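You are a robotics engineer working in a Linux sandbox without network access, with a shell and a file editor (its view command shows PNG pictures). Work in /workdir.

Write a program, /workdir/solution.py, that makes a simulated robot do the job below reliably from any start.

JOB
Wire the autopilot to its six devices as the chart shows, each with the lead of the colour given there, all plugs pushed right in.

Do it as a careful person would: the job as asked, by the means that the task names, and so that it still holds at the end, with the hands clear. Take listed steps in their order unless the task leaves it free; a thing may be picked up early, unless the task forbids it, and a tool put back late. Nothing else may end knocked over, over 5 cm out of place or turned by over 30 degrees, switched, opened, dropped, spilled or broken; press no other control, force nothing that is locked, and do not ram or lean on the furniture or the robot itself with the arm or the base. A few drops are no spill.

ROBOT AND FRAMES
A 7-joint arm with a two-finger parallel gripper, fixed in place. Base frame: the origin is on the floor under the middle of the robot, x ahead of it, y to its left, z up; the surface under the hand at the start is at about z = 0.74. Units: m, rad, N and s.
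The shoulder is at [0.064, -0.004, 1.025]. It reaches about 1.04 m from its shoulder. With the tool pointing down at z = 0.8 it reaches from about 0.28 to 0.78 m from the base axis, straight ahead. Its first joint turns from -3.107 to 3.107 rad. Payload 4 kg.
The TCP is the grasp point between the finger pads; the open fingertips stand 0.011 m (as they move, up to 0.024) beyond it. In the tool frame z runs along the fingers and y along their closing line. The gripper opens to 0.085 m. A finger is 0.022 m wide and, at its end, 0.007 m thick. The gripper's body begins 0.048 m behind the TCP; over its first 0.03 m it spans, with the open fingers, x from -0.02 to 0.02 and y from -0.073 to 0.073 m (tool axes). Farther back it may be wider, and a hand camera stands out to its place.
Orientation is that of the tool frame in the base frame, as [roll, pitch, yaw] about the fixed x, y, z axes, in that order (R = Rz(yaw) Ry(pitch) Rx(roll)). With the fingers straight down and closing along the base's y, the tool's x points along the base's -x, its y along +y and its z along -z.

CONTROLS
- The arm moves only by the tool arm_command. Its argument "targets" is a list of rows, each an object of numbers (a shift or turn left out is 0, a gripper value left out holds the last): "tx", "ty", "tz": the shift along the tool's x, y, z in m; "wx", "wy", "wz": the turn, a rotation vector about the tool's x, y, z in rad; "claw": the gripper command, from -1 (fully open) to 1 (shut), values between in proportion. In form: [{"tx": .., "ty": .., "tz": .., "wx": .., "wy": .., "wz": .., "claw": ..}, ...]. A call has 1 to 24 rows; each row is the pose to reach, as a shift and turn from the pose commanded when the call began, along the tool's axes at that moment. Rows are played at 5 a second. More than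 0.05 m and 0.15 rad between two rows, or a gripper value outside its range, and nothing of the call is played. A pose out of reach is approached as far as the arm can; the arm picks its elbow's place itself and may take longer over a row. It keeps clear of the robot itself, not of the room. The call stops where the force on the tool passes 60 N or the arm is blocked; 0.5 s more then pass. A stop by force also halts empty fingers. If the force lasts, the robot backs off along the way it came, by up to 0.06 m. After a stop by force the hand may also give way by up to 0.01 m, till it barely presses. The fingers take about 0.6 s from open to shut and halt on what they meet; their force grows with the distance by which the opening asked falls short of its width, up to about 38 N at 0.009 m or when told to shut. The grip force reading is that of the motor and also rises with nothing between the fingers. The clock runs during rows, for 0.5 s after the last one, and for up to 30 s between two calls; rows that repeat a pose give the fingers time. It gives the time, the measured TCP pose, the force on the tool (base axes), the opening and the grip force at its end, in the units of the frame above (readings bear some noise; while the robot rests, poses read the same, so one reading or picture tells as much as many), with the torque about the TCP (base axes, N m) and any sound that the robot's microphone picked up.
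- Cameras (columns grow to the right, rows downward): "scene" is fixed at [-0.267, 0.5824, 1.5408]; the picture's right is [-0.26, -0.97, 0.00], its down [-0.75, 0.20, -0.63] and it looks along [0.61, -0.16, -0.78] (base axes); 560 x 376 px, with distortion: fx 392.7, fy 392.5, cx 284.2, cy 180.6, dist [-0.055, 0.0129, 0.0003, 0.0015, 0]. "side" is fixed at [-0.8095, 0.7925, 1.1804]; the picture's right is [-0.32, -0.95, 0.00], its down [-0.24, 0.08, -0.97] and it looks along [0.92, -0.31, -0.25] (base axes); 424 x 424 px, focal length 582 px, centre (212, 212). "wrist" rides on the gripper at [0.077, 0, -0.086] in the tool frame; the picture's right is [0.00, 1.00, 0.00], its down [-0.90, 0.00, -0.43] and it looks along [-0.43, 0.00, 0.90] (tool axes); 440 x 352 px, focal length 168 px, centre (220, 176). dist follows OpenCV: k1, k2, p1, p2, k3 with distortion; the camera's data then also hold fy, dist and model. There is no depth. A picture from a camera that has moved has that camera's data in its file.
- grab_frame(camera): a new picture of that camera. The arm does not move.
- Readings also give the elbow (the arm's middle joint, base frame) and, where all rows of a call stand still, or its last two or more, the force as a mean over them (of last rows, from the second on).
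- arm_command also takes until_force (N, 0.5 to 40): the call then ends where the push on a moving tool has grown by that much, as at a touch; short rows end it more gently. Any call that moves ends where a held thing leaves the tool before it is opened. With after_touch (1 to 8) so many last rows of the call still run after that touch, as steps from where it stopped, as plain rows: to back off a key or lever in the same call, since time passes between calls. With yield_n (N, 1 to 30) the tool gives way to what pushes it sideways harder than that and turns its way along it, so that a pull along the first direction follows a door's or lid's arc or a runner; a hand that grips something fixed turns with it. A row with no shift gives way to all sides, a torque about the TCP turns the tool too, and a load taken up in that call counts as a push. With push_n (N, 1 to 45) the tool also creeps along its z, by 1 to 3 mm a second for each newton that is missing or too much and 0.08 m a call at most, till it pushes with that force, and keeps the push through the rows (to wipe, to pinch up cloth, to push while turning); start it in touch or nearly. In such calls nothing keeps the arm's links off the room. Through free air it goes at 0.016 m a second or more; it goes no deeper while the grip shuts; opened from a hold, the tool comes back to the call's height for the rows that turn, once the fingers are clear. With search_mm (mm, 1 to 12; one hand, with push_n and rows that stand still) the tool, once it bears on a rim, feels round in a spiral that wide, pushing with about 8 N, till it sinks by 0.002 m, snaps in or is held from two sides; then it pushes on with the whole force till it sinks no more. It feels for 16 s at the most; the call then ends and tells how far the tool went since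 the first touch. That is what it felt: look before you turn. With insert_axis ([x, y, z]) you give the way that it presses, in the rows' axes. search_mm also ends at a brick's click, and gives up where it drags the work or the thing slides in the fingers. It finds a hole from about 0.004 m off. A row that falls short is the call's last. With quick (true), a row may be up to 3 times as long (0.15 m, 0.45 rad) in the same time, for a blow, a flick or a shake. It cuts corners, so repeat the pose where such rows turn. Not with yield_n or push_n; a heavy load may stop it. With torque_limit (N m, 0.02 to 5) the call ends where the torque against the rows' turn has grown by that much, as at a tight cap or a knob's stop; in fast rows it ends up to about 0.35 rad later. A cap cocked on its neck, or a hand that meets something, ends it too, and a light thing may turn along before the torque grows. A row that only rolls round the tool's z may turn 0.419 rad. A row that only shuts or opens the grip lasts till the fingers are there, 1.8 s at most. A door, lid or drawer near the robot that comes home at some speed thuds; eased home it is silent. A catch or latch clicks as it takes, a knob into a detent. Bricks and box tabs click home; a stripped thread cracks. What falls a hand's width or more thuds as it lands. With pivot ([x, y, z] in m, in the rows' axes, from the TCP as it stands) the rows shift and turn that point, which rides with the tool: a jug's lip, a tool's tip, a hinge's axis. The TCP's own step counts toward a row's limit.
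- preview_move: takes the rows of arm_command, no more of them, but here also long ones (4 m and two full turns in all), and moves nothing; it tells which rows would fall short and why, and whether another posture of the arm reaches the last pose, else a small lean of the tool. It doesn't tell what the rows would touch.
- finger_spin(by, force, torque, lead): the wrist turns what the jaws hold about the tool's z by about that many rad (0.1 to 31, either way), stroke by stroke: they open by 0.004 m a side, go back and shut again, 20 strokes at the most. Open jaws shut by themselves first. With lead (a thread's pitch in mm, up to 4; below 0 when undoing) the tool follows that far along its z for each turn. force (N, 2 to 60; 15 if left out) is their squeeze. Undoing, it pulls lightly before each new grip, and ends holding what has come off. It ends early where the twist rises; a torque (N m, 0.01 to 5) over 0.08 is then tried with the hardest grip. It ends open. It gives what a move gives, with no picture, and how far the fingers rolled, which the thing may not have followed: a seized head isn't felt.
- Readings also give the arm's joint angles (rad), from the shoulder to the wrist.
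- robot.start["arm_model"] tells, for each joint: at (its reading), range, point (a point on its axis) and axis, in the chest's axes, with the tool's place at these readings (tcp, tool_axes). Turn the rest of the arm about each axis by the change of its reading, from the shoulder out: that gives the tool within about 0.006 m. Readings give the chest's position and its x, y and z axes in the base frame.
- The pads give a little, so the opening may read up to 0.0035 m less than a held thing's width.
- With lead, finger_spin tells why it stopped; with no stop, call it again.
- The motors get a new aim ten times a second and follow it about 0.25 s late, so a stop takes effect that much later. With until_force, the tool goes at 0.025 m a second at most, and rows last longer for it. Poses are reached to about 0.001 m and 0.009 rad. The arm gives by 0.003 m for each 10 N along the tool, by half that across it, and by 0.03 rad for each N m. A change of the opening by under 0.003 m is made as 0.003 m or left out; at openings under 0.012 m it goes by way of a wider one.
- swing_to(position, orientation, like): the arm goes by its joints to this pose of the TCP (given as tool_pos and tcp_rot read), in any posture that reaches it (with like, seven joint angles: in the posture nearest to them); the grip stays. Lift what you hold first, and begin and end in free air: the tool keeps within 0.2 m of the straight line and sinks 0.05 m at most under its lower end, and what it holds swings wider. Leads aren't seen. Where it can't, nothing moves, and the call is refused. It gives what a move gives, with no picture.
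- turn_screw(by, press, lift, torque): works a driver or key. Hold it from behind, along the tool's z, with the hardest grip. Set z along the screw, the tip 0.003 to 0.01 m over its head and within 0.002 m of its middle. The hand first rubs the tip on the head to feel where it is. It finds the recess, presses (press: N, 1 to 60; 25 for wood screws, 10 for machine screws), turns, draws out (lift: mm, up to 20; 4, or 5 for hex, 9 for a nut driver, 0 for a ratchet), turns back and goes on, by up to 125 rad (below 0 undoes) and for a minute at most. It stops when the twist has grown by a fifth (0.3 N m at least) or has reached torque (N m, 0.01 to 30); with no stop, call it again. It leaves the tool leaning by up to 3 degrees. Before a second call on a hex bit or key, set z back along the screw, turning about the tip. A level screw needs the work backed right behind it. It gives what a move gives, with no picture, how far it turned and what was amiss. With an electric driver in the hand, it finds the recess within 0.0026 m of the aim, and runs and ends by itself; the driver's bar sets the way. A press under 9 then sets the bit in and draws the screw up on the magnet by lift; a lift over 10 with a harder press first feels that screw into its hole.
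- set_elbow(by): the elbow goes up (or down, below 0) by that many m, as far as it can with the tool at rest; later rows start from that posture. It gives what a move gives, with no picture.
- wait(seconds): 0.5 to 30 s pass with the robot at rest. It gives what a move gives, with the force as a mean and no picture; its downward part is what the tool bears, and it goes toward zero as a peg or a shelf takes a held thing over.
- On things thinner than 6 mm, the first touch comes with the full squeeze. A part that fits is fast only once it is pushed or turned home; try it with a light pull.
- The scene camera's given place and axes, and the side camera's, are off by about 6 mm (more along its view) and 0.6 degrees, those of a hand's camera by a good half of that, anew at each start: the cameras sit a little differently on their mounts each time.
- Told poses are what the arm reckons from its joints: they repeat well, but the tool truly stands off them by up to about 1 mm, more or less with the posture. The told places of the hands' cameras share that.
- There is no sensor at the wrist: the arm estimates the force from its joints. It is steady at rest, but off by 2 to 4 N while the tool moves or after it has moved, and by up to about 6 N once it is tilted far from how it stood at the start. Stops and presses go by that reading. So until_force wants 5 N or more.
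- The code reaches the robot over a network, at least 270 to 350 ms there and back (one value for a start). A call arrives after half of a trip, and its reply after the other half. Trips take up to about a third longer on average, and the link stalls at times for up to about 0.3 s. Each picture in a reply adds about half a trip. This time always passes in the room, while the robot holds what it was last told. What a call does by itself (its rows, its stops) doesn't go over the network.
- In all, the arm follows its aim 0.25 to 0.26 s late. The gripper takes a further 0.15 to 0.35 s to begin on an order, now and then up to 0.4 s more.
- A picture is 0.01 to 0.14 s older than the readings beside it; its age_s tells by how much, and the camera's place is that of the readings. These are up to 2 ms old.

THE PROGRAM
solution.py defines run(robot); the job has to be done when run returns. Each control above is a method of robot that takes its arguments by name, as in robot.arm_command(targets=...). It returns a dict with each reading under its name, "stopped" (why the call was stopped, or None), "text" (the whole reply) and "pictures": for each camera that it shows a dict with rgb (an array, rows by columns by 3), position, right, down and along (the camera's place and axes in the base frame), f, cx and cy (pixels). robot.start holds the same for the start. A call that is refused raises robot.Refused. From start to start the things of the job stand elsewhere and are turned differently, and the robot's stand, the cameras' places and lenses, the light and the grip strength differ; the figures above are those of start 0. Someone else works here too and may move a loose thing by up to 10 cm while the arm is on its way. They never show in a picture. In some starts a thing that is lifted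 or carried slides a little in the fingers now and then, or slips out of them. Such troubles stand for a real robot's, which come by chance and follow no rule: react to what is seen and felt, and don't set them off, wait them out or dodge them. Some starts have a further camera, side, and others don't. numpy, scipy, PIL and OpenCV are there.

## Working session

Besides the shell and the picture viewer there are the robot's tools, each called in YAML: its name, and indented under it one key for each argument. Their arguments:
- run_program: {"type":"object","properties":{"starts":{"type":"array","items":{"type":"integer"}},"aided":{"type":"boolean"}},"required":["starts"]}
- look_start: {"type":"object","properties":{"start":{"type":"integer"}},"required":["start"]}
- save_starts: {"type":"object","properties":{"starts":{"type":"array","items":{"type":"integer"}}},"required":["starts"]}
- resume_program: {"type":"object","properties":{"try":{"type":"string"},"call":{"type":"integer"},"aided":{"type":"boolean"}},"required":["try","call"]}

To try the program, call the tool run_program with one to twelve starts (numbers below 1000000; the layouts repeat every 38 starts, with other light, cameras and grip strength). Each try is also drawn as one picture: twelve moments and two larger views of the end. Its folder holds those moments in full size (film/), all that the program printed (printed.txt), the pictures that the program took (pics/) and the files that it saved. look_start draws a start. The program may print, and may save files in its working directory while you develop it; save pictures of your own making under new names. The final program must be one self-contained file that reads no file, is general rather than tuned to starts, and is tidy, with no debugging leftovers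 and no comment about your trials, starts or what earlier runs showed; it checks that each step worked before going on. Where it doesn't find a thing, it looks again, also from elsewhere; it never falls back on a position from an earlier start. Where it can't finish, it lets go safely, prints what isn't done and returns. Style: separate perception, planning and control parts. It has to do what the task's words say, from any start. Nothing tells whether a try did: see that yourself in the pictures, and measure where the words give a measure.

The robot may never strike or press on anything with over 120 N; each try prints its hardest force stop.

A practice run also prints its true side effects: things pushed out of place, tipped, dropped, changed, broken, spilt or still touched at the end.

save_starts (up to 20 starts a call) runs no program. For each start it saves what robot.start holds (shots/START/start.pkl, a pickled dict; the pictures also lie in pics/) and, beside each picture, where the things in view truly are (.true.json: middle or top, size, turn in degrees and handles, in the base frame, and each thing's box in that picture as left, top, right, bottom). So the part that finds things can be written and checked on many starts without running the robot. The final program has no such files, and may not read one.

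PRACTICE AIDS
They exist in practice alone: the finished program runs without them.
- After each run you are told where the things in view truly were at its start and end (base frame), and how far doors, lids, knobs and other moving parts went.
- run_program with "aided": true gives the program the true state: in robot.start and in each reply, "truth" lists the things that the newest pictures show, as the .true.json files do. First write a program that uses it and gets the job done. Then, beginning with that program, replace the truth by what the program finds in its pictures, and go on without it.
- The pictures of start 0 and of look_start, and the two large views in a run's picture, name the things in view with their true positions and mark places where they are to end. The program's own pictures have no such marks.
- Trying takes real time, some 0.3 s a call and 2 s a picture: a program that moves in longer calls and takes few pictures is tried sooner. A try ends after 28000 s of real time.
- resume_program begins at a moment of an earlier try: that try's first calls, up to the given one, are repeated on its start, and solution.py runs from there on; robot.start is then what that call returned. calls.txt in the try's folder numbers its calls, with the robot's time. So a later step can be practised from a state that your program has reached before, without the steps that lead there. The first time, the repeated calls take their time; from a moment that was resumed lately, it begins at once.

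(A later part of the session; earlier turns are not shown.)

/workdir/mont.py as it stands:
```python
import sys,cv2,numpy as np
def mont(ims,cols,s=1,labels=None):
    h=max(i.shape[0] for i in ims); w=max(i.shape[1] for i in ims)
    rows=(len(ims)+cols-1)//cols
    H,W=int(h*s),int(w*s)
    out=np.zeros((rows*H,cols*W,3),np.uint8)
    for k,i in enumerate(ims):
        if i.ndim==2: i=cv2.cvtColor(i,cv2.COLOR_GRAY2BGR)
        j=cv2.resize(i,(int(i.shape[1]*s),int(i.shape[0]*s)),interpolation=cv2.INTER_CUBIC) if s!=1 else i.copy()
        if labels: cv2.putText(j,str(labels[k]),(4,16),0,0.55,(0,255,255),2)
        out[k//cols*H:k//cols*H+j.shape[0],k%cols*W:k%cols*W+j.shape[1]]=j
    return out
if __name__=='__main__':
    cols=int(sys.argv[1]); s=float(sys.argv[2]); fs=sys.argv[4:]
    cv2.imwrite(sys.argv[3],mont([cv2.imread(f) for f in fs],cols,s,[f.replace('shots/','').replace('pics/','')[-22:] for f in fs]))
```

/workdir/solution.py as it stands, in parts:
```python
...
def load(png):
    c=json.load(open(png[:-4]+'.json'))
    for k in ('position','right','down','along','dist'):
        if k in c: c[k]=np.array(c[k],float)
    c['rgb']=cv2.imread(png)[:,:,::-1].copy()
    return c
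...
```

View /workdir/v/a.png

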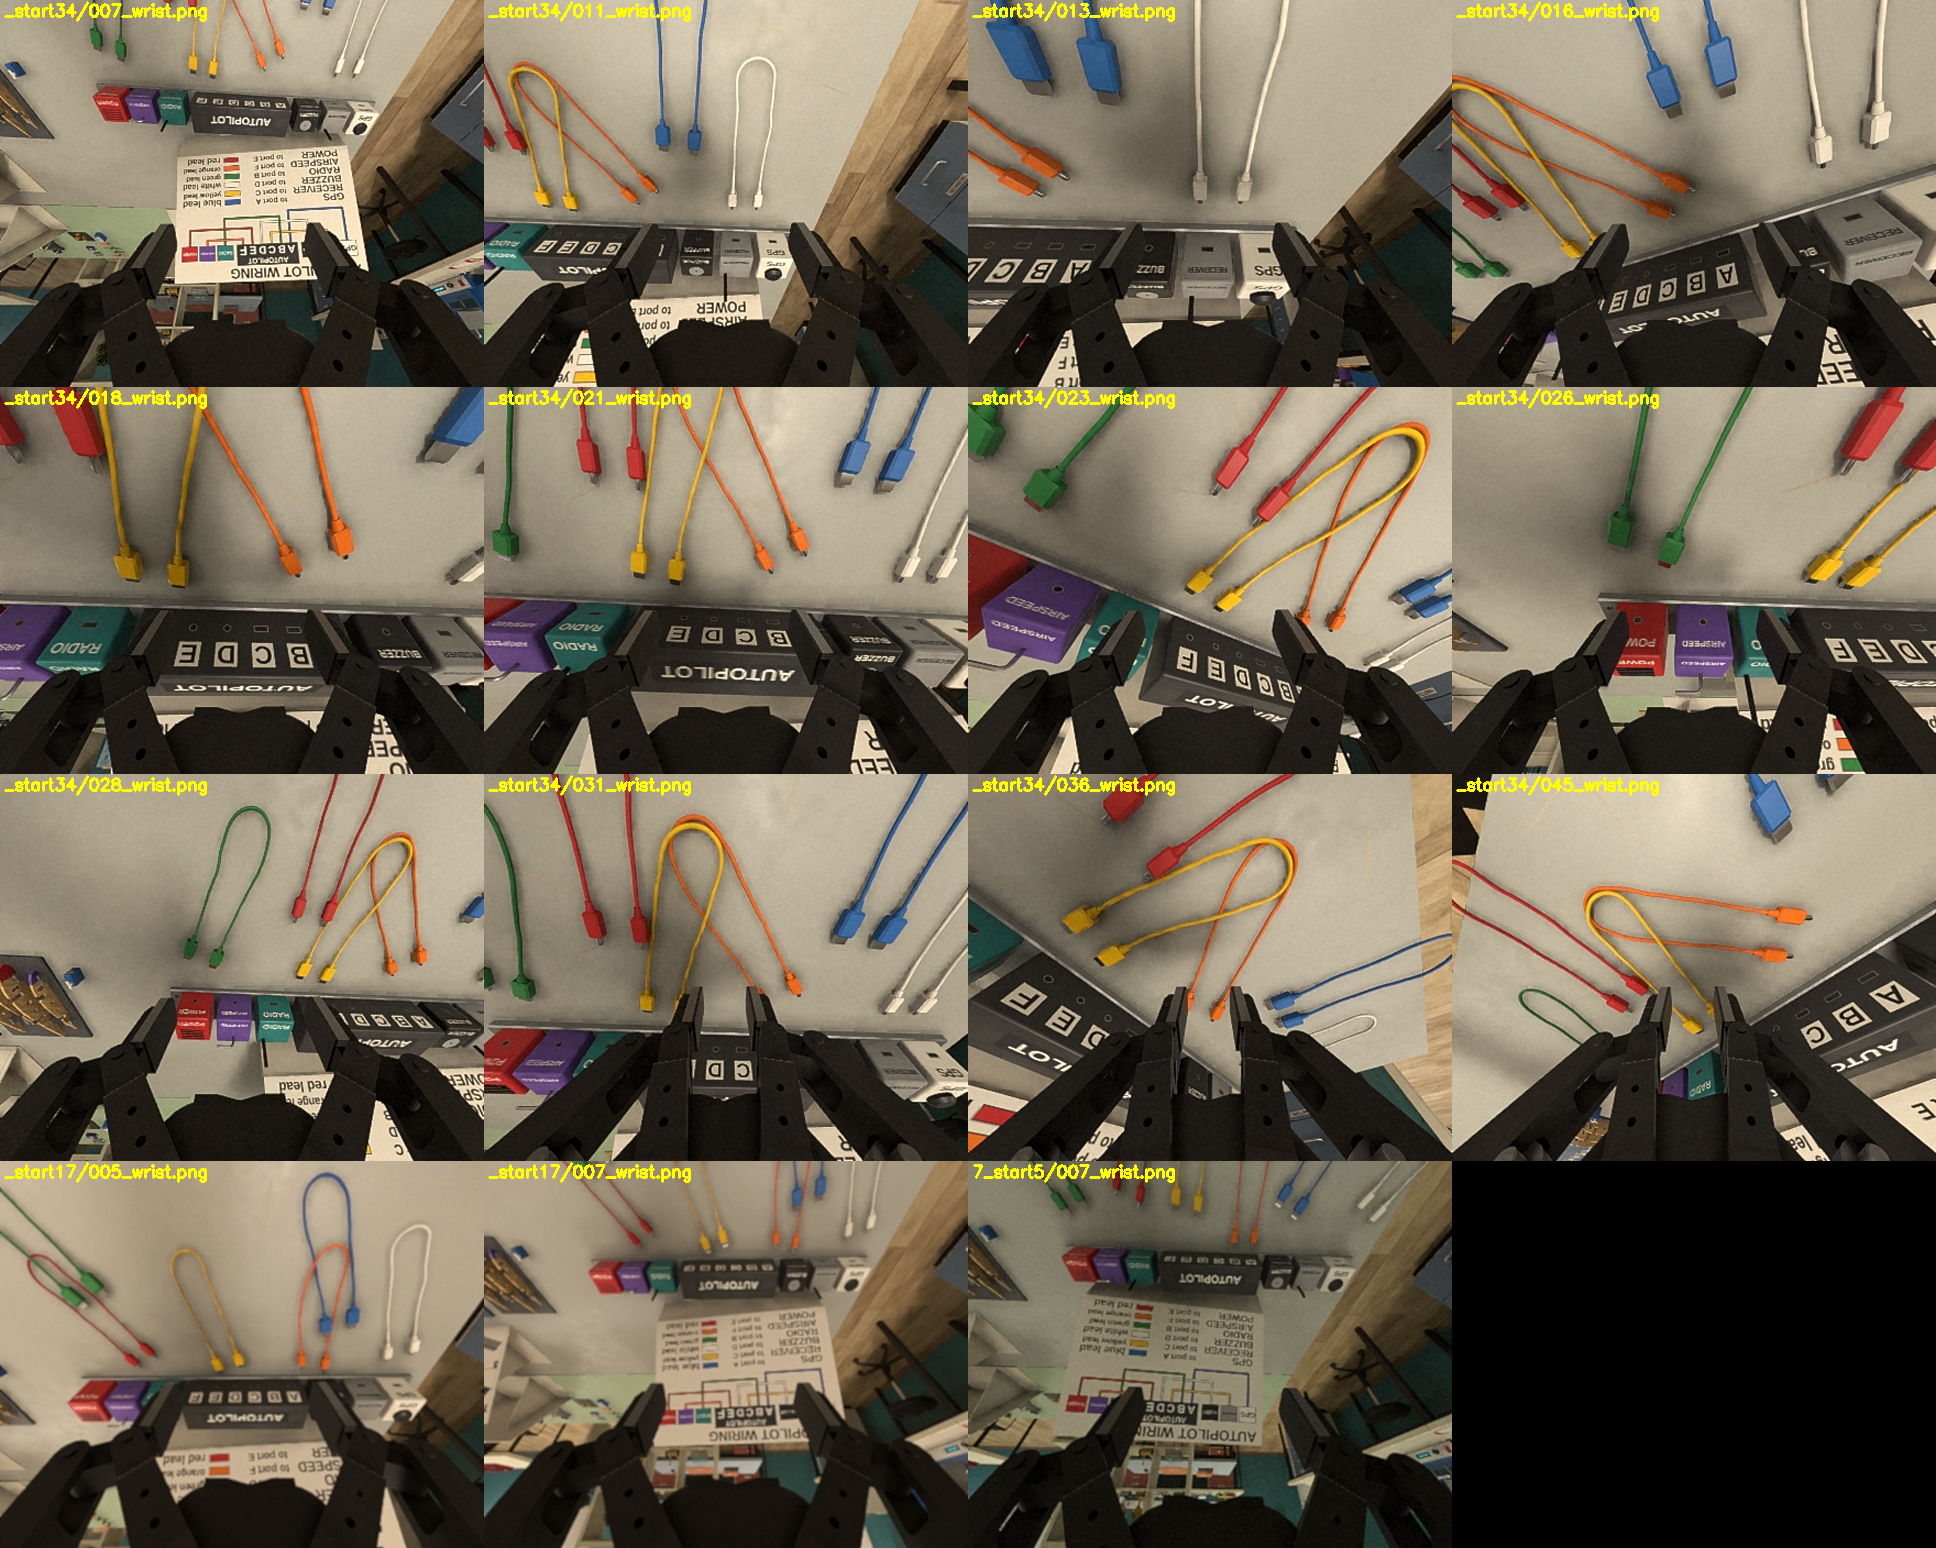

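```bash
cd /workdir; ls; ls src runs; cat dev.py base.py t_coarse.py src/a_head.py
```

```text
base.py
coarse.pkl
dev.py
e1.py
e2.py
e3.py
e4.py
mont.py
pics
runs
shots
solution.py
src
start0
t_coarse.py
up.py
v
runs:
003_start0
004_start0
005_start0
006_start0
007_start0
007_start17
007_start22
007_start3
007_start34
007_start5

src:
a_head.py
import numpy as np, cv2, json, pickle
def load(png):
    c=json.load(open(png[:-4]+'.json'))
    for k in ('position','right','down','along','dist'):
        if k in c: c[k]=np.array(c[k],float)
    c['rgb']=cv2.imread(png)[:,:,::-1].copy()
    return c
def Rc(c):
    R=np.array([c['right'],c['down'],c['along']]); u,_,v=np.linalg.svd(R); return u@v
def K(c): return np.array([[c['f'],0,c['cx']],[0,c.get('fy',c['f']),c['cy']],[0,0,1.]])
def ray(c,uv):
    n=cv2.undistortPoints(np.array(uv,float).reshape(-1,1,2),K(c),c.get('dist',np.zeros(5))).reshape(-1,2)
    return np.c_[n,np.ones(len(n))]@Rc(c)
def onz(c,uv,z):
    d=ray(c,uv); return c['position']+d*((z-c['position'][2])/d[:,2:3])
def proj(c,P):
    q=(np.array(P,float).reshape(-1,3)-c['position'])@Rc(c).T
    return cv2.projectPoints(q,np.zeros(3),np.zeros(3),K(c),c.get('dist',np.zeros(5)))[0].reshape(-1,2)
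def tri(obs):
    A=np.zeros((3,3));b=np.zeros(3)
    for c,uv in obs:
        d=ray(c,uv)[0]; d/=np.linalg.norm(d); M=np.eye(3)-np.outer(d,d); A+=M; b+=M@c['position']
    return np.linalg.solve(A,b)
import numpy as np, cv2, pickle, time
from scipy.spatial.transform import Rotation as Rot
np.set_printoptions(precision=4,suppress=True,linewidth=160)
UP=np.array([0,0,1.])
def tool_rot(v,tilt=0.):
    """v: horizontal heading; camera behind; tilt>0 leans the fingers forward"""
    v=np.array([v[0],v[1],0.]); v/=np.linalg.norm(v)
    z=-UP*np.cos(tilt)+v*np.sin(tilt); x=-v*np.cos(tilt)-UP*np.sin(tilt)
    return np.c_[x,np.cross(z,x),z]
class Arm:
    def __init__(s,robot):
        s.r=robot; s.take(robot.start); s.pc,s.Rc=s.p.copy(),s.R.copy(); s.log=[]
    def take(s,o):
        s.o=o; s.p=np.array(o['tool_pos']); s.R=Rot.from_euler('xyz',o['tcp_rot']).as_matrix(); s.F=np.array(o['wrist_force'])
    def rows(s,p,R,step=0.04,rstep=0.13,n=None):
        d=s.Rc.T@(np.array(p)-s.pc); w=Rot.from_matrix(s.Rc.T@R).as_rotvec()
        n=n or int(max(1,np.ceil(np.linalg.norm(d)/step),np.ceil(np.linalg.norm(w)/rstep)))
        return [dict(zip(('tx','ty','tz','wx','wy','wz'),map(float,np.r_[d,w]*(k+1)/n))) for k in range(n)]
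    def move(s,p,R=None,claw=None,hold=0,step=0.04,n=None,**kw):
        R=s.Rc if R is None else R
        while True:
            rows=s.rows(p,R,step,n=n); last=len(rows)+hold<=24
            rows=rows+[dict(rows[-1]) for _ in range(hold)] if last else rows[:20]
            if claw is not None:
                for r in rows: r['claw']=claw
            o=s.r.arm_command(targets=rows,**kw); s.take(o)
            r=rows[-1]
            s.pc=s.pc+s.Rc@np.array([r['tx'],r['ty'],r['tz']]); s.Rc=s.Rc@Rot.from_rotvec([r['wx'],r['wy'],r['wz']]).as_matrix()
            if o['stopped']: s.pc,s.Rc=s.p.copy(),s.R.copy()
            if last or o['stopped']: return o
    def err(s): return (s.p-s.pc)*1e3, Rot.from_matrix(s.R@s.Rc.T).as_rotvec()*1e3
import pickle,sys,time
from dev import *
from mont import mont
from scipy.optimize import minimize
from scipy import ndimage
BOX=[(-.28,.052,.056,.072,'light'),(-.215,.052,.056,.072,None),(-.15,.052,.056,.072,'dark'),(0,.222,.066,.082,'dark'),(.15,.052,.056,.072,'teal'),(.215,.052,.056,.072,'purple'),(.28,.052,.056,.072,'red')]
def maps(rgb):
    f=rgb.astype(np.float32)/255
    hsv=cv2.cvtColor(f,cv2.COLOR_RGB2HSV); h,s,v=cv2.split(hsv)
    ref=np.percentile(v,75)
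    def hue(c,w): return np.clip(2-2*np.abs((h-c+180)%360-180)/w,0,1)
    r=lambda x,a,b:np.clip((x-a)/(b-a),0,1)
    M=dict(red=hue(358,16)*r(s,.45,.6),purple=hue(280,45)*r(s,.15,.3),teal=hue(170,30)*r(s,.25,.4),dark=r(v/ref,.55,.4),light=r(v/ref,.6,.9)*r(s,.45,.3))
    return {k:cv2.GaussianBlur(m.astype(np.float32),(0,0),1.2) for k,m in M.items()}
def pts(b):
    g=np.array([-.36,0,.36]); n=3 if b[1]<.1 else 7
    return np.array([(b[0]+a*b[1],b[2]*(.5+c),.042+e*(b[3]-.012)) for a in np.linspace(-1,1,n)*(b[1]/2-.007)/b[1] for c in g for e in g])
def proj2(c,P):
    q=(P-c['position'])@Rc(c).T; z=np.maximum(q[...,2],1e-3); x,y=q[...,0]/z,q[...,1]/z
    r2=np.minimum(x*x+y*y,1.5); d=c.get('dist',np.zeros(5)); k=1+d[0]*r2+d[1]*r2*r2
    return np.stack([c['f']*x*k+c['cx']-.5,c['f']*y*k+c['cy']-.5],-1)
def score(poses,cams):
    co,si=np.cos(poses[:,2:3]),np.sin(poses[:,2:3]); tot=0
    for b in BOX:
        if not b[4]: continue
        p=pts(b); P=np.stack([poses[:,:1]+co*p[:,0]-si*p[:,1],poses[:,1:2]+si*p[:,0]+co*p[:,1],.74+p[:,2]+0*co],-1)
        s=0
        for c,M in cams:
            uv=proj2(c,P); s=s+ndimage.map_coordinates(M[b[4]],[uv[...,1],uv[...,0]],order=1).mean(-1)
        tot=tot+np.log(.03+s/len(cams))
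    return tot
def find(pics):
    cams=[(c,maps(c['rgb'])) for c in pics]
    cand=[]
    for c,M in cams:
        n,lab,st,ce=cv2.connectedComponentsWithStats((M['purple']>.5).astype(np.uint8))
        for k in np.argsort(-st[1:,4])[:6]+1:
            p=onz(c,ce[k],.785)[0]
            if np.hypot(*p[:2])<1.1: cand+=[(p[0]-.215*np.cos(a)+.028*np.sin(a),p[1]-.215*np.sin(a)-.028*np.cos(a),a) for a in np.radians(np.arange(0,360,5))]
    cand=np.array(cand); s=score(cand,cams)
    res=[]
    for k in np.argsort(-s)[:3]:
        r=minimize(lambda x:-score(x[None],cams)[0],cand[k],method='Nelder-Mead',options=dict(initial_simplex=cand[k]+np.r_[np.zeros((1,3)),np.diag([.02,.02,.06])],xatol=5e-4,fatol=1e-3))
        res.append((r.fun,r.x))
    return min(res,key=lambda r:r[0])
def draw(c,x):
    im=c['rgb'][:,:,::-1].copy(); co,si=np.cos(x[2]),np.sin(x[2])
    for b in BOX:
        p=np.array([(b[0]+a*b[1]/2,d*b[2],b[3]) for a,d in((-1,0),(1,0),(1,1),(-1,1))])
        P=np.c_[x[0]+co*p[:,0]-si*p[:,1],x[1]+si*p[:,0]+co*p[:,1],.74+p[:,2]]
        cv2.polylines(im,[np.int32(proj2(c,P)*16)],True,(0,255,255),1,cv2.LINE_AA,4)
    return im
if __name__=='__main__':
    np.set_printoptions(precision=3,suppress=True)
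    ims=[];out={}
    for s in range(38):
        P=pickle.load(open(f'shots/{s}/start.pkl','rb'))['pictures']; t=time.time()
        f,x=find(list(P.values())); f2,x2=find([P['scene'],P['wrist']]); f3,x3=find([P['scene']])
        co,si=np.cos(x[2]),np.sin(x[2]); out[s]=x
        print(s,round(f,1),round(f2,1),round(f3,1),x,x2-x,x3-x,'base',np.array([-co*x[0]-si*x[1],si*x[0]-co*x[1]]),round(time.time()-t,1))
        ims.append(draw(P['scene'],x))
    pickle.dump(out,open('coarse.pkl','wb'))
    cv2.imwrite('v/a.png',mont(ims[:12],3,1))
"""Wires the autopilot to its six devices as the chart shows.

The rail frame has its origin on the table under the middle of the autopilot's front:
u runs along the row of boxes from the GPS to POWER, v into their fronts, z up.
Lengths are in metres, angles in radians.
"""
import itertools
from dataclasses import dataclass, field

import cv2
import numpy as np
from scipy import ndimage
from scipy.optimize import least_squares, linear_sum_assignment, minimize
from scipy.spatial.transform import Rotation

MM = 0.001
UP = np.array([0.0, 0.0, 1.0])
TABLE_Z = 0.74
```

View /workdir/start0/pics/000_scene.png

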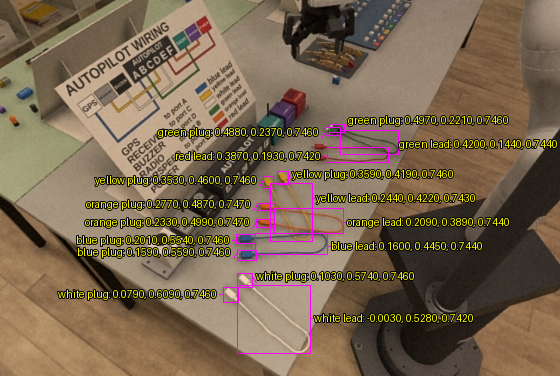

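```bash
cd /workdir; cat solution.py; ls runs/007_start0/pics | head -50; python3 mont.py 4 1 v/a.png runs/007_start0/pics/0*_wrist.png; python3 -c "
import pickle,numpy as np
s=pickle.load(open('shots/0/start.pkl','rb'))
print(s.keys()); print(s['arm_model']); print(s['pictures']['wrist'].keys()); print(s['text'])
"
```

```text
import numpy as np, cv2, pickle, time
from scipy.spatial.transform import Rotation as Rot
np.set_printoptions(precision=4,suppress=True,linewidth=160)
UP=np.array([0,0,1.])
def tool_rot(v,tilt=0.):
    """v: horizontal heading; camera behind; tilt>0 leans the fingers forward"""
    v=np.array([v[0],v[1],0.]); v/=np.linalg.norm(v)
    z=-UP*np.cos(tilt)+v*np.sin(tilt); x=-v*np.cos(tilt)-UP*np.sin(tilt)
    return np.c_[x,np.cross(z,x),z]
class Arm:
    def __init__(s,robot):
        s.r=robot; s.take(robot.start); s.pc,s.Rc=s.p.copy(),s.R.copy(); s.log=[]
    def take(s,o):
        s.o=o; s.p=np.array(o['tool_pos']); s.R=Rot.from_euler('xyz',o['tcp_rot']).as_matrix(); s.F=np.array(o['wrist_force'])
    def rows(s,p,R,step=0.04,rstep=0.13,n=None):
        d=s.Rc.T@(np.array(p)-s.pc); w=Rot.from_matrix(s.Rc.T@R).as_rotvec()
        n=n or int(max(1,np.ceil(np.linalg.norm(d)/step),np.ceil(np.linalg.norm(w)/rstep)))
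        return [dict(zip(('tx','ty','tz','wx','wy','wz'),map(float,np.r_[d,w]*(k+1)/n))) for k in range(n)]
    def move(s,p,R=None,claw=None,hold=0,step=0.04,n=None,**kw):
        R=s.Rc if R is None else R
        while True:
            rows=s.rows(p,R,step,n=n); last=len(rows)+hold<=24
            rows=rows+[dict(rows[-1]) for _ in range(hold)] if last else rows[:20]
            if claw is not None:
                for r in rows: r['claw']=claw
            o=s.r.arm_command(targets=rows,**kw); s.take(o)
            r=rows[-1]
            s.pc=s.pc+s.Rc@np.array([r['tx'],r['ty'],r['tz']]); s.Rc=s.Rc@Rot.from_rotvec([r['wx'],r['wy'],r['wz']]).as_matrix()
            if o['stopped']: s.pc,s.Rc=s.p.copy(),s.R.copy()
            if last or o['stopped']: return o
    def err(s): return (s.p-s.pc)*1e3, Rot.from_matrix(s.R@s.Rc.T).as_rotvec()*1e3
import numpy as np, cv2, json, pickle
def load(png):
    c=json.load(open(png[:-4]+'.json'))
    for k in ('position','right','down','along','dist'):
        if k in c: c[k]=np.array(c[k],float)
    c['rgb']=cv2.imread(png)[:,:,::-1].copy()
    return c
def Rc(c):
    R=np.array([c['right'],c['down'],c['along']]); u,_,v=np.linalg.svd(R); return u@v
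def K(c): return np.array([[c['f'],0,c['cx']],[0,c.get('fy',c['f']),c['cy']],[0,0,1.]])
def ray(c,uv):
    n=cv2.undistortPoints(np.array(uv,float).reshape(-1,1,2),K(c),c.get('dist',np.zeros(5))).reshape(-1,2)
    return np.c_[n,np.ones(len(n))]@Rc(c)
def onz(c,uv,z):
    d=ray(c,uv); return c['position']+d*((z-c['position'][2])/d[:,2:3])
def proj(c,P):
    q=(np.array(P,float).reshape(-1,3)-c['position'])@Rc(c).T
    return cv2.projectPoints(q,np.zeros(3),np.zeros(3),K(c),c.get('dist',np.zeros(5)))[0].reshape(-1,2)
def tri(obs):
    A=np.zeros((3,3));b=np.zeros(3)
    for c,uv in obs:
        d=ray(c,uv)[0]; d/=np.linalg.norm(d); M=np.eye(3)-np.outer(d,d); A+=M; b+=M@c['position']
    return np.linalg.solve(A,b)
from scipy.optimize import minimize
from scipy import ndimage
BOX=[(-.28,.052,.056,.072,'light'),(-.215,.052,.056,.072,None),(-.15,.052,.056,.072,'dark'),(0,.222,.066,.082,'dark'),(.15,.052,.056,.072,'teal'),(.215,.052,.056,.072,'purple'),(.28,.052,.056,.072,'red')]
def maps(rgb):
    f=rgb.astype(np.float32)/255
    hsv=cv2.cvtColor(f,cv2.COLOR_RGB2HSV); h,s,v=cv2.split(hsv)
    ref=np.percentile(v,75)
    def hue(c,w): return np.clip(2-2*np.abs((h-c+180)%360-180)/w,0,1)
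    r=lambda x,a,b:np.clip((x-a)/(b-a),0,1)
    M=dict(red=hue(358,16)*r(s,.45,.6),purple=hue(280,45)*r(s,.15,.3),teal=hue(170,30)*r(s,.25,.4),dark=r(v/ref,.55,.4),light=r(v/ref,.6,.9)*r(s,.45,.3))
    return {k:cv2.GaussianBlur(m.astype(np.float32),(0,0),1.2) for k,m in M.items()}
def pts(b):
    g=np.array([-.36,0,.36]); n=3 if b[1]<.1 else 7
    return np.array([(b[0]+a*b[1],b[2]*(.5+c),.042+e*(b[3]-.012)) for a in np.linspace(-1,1,n)*(b[1]/2-.007)/b[1] for c in g for e in g])
def proj2(c,P):
    q=(P-c['position'])@Rc(c).T; z=np.maximum(q[...,2],1e-3); x,y=q[...,0]/z,q[...,1]/z
    r2=np.minimum(x*x+y*y,1.5); d=c.get('dist',np.zeros(5)); k=1+d[0]*r2+d[1]*r2*r2
    return np.stack([c['f']*x*k+c['cx']-.5,c['f']*y*k+c['cy']-.5],-1)
def score(poses,cams):
    co,si=np.cos(poses[:,2:3]),np.sin(poses[:,2:3]); tot=0
    for b in BOX:
        if not b[4]: continue
        p=pts(b); P=np.stack([poses[:,:1]+co*p[:,0]-si*p[:,1],poses[:,1:2]+si*p[:,0]+co*p[:,1],.74+p[:,2]+0*co],-1)
        s=0
        for c,M in cams:
            uv=proj2(c,P); s=s+ndimage.map_coordinates(M[b[4]],[uv[...,1],uv[...,0]],order=1).mean(-1)
        tot=tot+np.log(.03+s/len(cams))
    return tot
def find(pics):
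    cams=[(c,maps(c['rgb'])) for c in pics]
    cand=[]
    for c,M in cams:
        n,lab,st,ce=cv2.connectedComponentsWithStats((M['purple']>.5).astype(np.uint8))
        for k in np.argsort(-st[1:,4])[:6]+1:
            p=onz(c,ce[k],.785)[0]
            if np.hypot(*p[:2])<1.1: cand+=[(p[0]-.215*np.cos(a)+.028*np.sin(a),p[1]-.215*np.sin(a)-.028*np.cos(a),a) for a in np.radians(np.arange(0,360,5))]
    cand=np.array(cand); s=score(cand,cams)
    res=[]
    for k in np.argsort(-s)[:3]:
        r=minimize(lambda x:-score(x[None],cams)[0],cand[k],method='Nelder-Mead',options=dict(initial_simplex=cand[k]+np.r_[np.zeros((1,3)),np.diag([.02,.02,.06])],xatol=5e-4,fatol=1e-3))
        res.append((r.fun,r.x))
    return min(res,key=lambda r:r[0])

def run(robot):
    a=Arm(robot)
    f,x=find(list(robot.start['pictures'].values()))
    u=np.array([np.cos(x[2]),np.sin(x[2]),0]); v=np.cross(UP,u); c=np.array([x[0],x[1],.74])
    log=[]
    def psi(p,h):
        az=np.arctan2(p[1],p[0]-.06); return (az-np.arctan2(h[1],h[0]))
    def go(uu,vv,z,tilt,yaw=0,claw=None,pic=True):
        p=c+u*uu+v*vv+UP*z; h=v*np.cos(yaw)-u*np.sin(yaw)
        o=a.move(p,tool_rot(h,tilt),claw,hold=1)
        print((uu,vv,z,tilt,yaw),o['t'],o['stopped'],*a.err(),o['joint angles'],o['elbow'],'psi',round((psi(p,h)+np.pi)%(2*np.pi)-np.pi,2),[l[-16:] for l in o['text'].split('\n') if 'allow' in l])
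        if pic:
            g=robot.grab_frame(camera='wrist'); log.append(dict(o,pictures=g['pictures'],truth=g.get('truth')))
    a.move(a.pc+UP*max(0,1.1-a.pc[2]))
    go(0,-.13,.3,.15,pic=False)
    go(0,-.13,.21,.15)
    go(0,-.05,.42,.4)
    go(0,-.13,.21,.15,pic=False)
    go(-.2,-.13,.18,.15); go(-.22,-.06,.08,.35); go(-.1,-.07,.09,.2,-.5); go(0,-.05,.075,.35); go(0,-.04,.12,0); go(.1,-.07,.09,.2,.5); go(.22,-.06,.08,.35); go(.2,-.13,.18,.15)
    go(0,-.12,.1,.15,0,claw=.3)
    for y in (.3,.6,.9,1.2,.6,0,-.3,-.6,-.9,-1.2): go(0,-.12,.1,.15,y,pic=abs(y)==.9)
    pickle.dump(dict(log=log,x=x),open('log.pkl','wb'))
000_scene.json
000_scene.png
000_side.json
000_side.png
000_wrist.json
000_wrist.png
005_wrist.json
005_wrist.png
007_wrist.json
007_wrist.png
011_wrist.json
011_wrist.png
013_wrist.json
013_wrist.png
016_wrist.json
016_wrist.png
018_wrist.json
018_wrist.png
021_wrist.json
021_wrist.png
023_wrist.json
023_wrist.png
026_wrist.json
026_wrist.png
028_wrist.json
028_wrist.png
031_wrist.json
031_wrist.png
036_wrist.json
036_wrist.png
044_wrist.json
044_wrist.png
dict_keys(['stopped', 'text', 't', 'tool_pos', 'tcp_rot', 'wrist_force', 'moment', 'finger_gap', 'grasp_force', 'joint angles', 'elbow', 'chest position', 'chest axes', 'pictures', 'arm_model'])
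{'at': [0.7381, 0.42342, 0.01117, 1.25629, -0.00506, 1.46206, 2.41309], 'range': [[-3.05433, 3.05433], [-2.19911, 2.19911], [-3.05433, 3.05433], [0.03491, 2.53073], [-3.05433, 3.05433], [-2.04204, 2.04204], [-3.05433, 3.05433]], 'point': [[0.06, 0.0, -0.1284], [0.0636, -0.004, 0.0], [0.1318, 0.0495, 0.1918], [0.1915, 0.1124, 0.3836], [0.342, 0.2549, 0.3609], [0.4206, 0.3251, 0.3494], [0.4204, 0.3252, 0.182]], 'axis': [[0.0, 0.0, 1.0], [-0.6729, 0.7397, 0.0], [-0.3039, -0.2764, -0.9117], [-0.6653, 0.7466, -0.0046], [-0.7425, -0.661, 0.1086], [-0.6649, 0.7469, 0.0004], [0.0004, -0.0002, 1.0]], 'slides': [False, False, False, False, False, False, False], 'tcp': [0.4203, 0.3252, 0.0399], 'tool_axes': [[-1.0, 0.0011, 0.0004], [0.0011, 1.0, 0.0002], [-0.0004, 0.0002, -1.0]]}
dict_keys(['position', 'right', 'down', 'along', 'f', 'cx', 'cy', 'age_s', 'rgb'])
t: 0.0
tool_pos: [0.4203, 0.3252, 1.0647]
tcp_rot: [-3.141, 0.0, 3.14]
wrist_force: [0.0, 0.0, 0.0]
moment: [0.0, 0.0, 0.0]
finger_gap: 0.0852
grasp_force: 0.1
joint angles: [0.738, 0.424, 0.01, 1.257, -0.005, 1.463, 2.414]
elbow: [0.192, 0.1121, 1.4081]
chest position: [0.0, -0.0001, 1.0247]
chest axes: [[1.0, 0.0002, 0.0], [-0.0002, 1.0, 0.0], [0.0, 0.0, 1.0]]
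```

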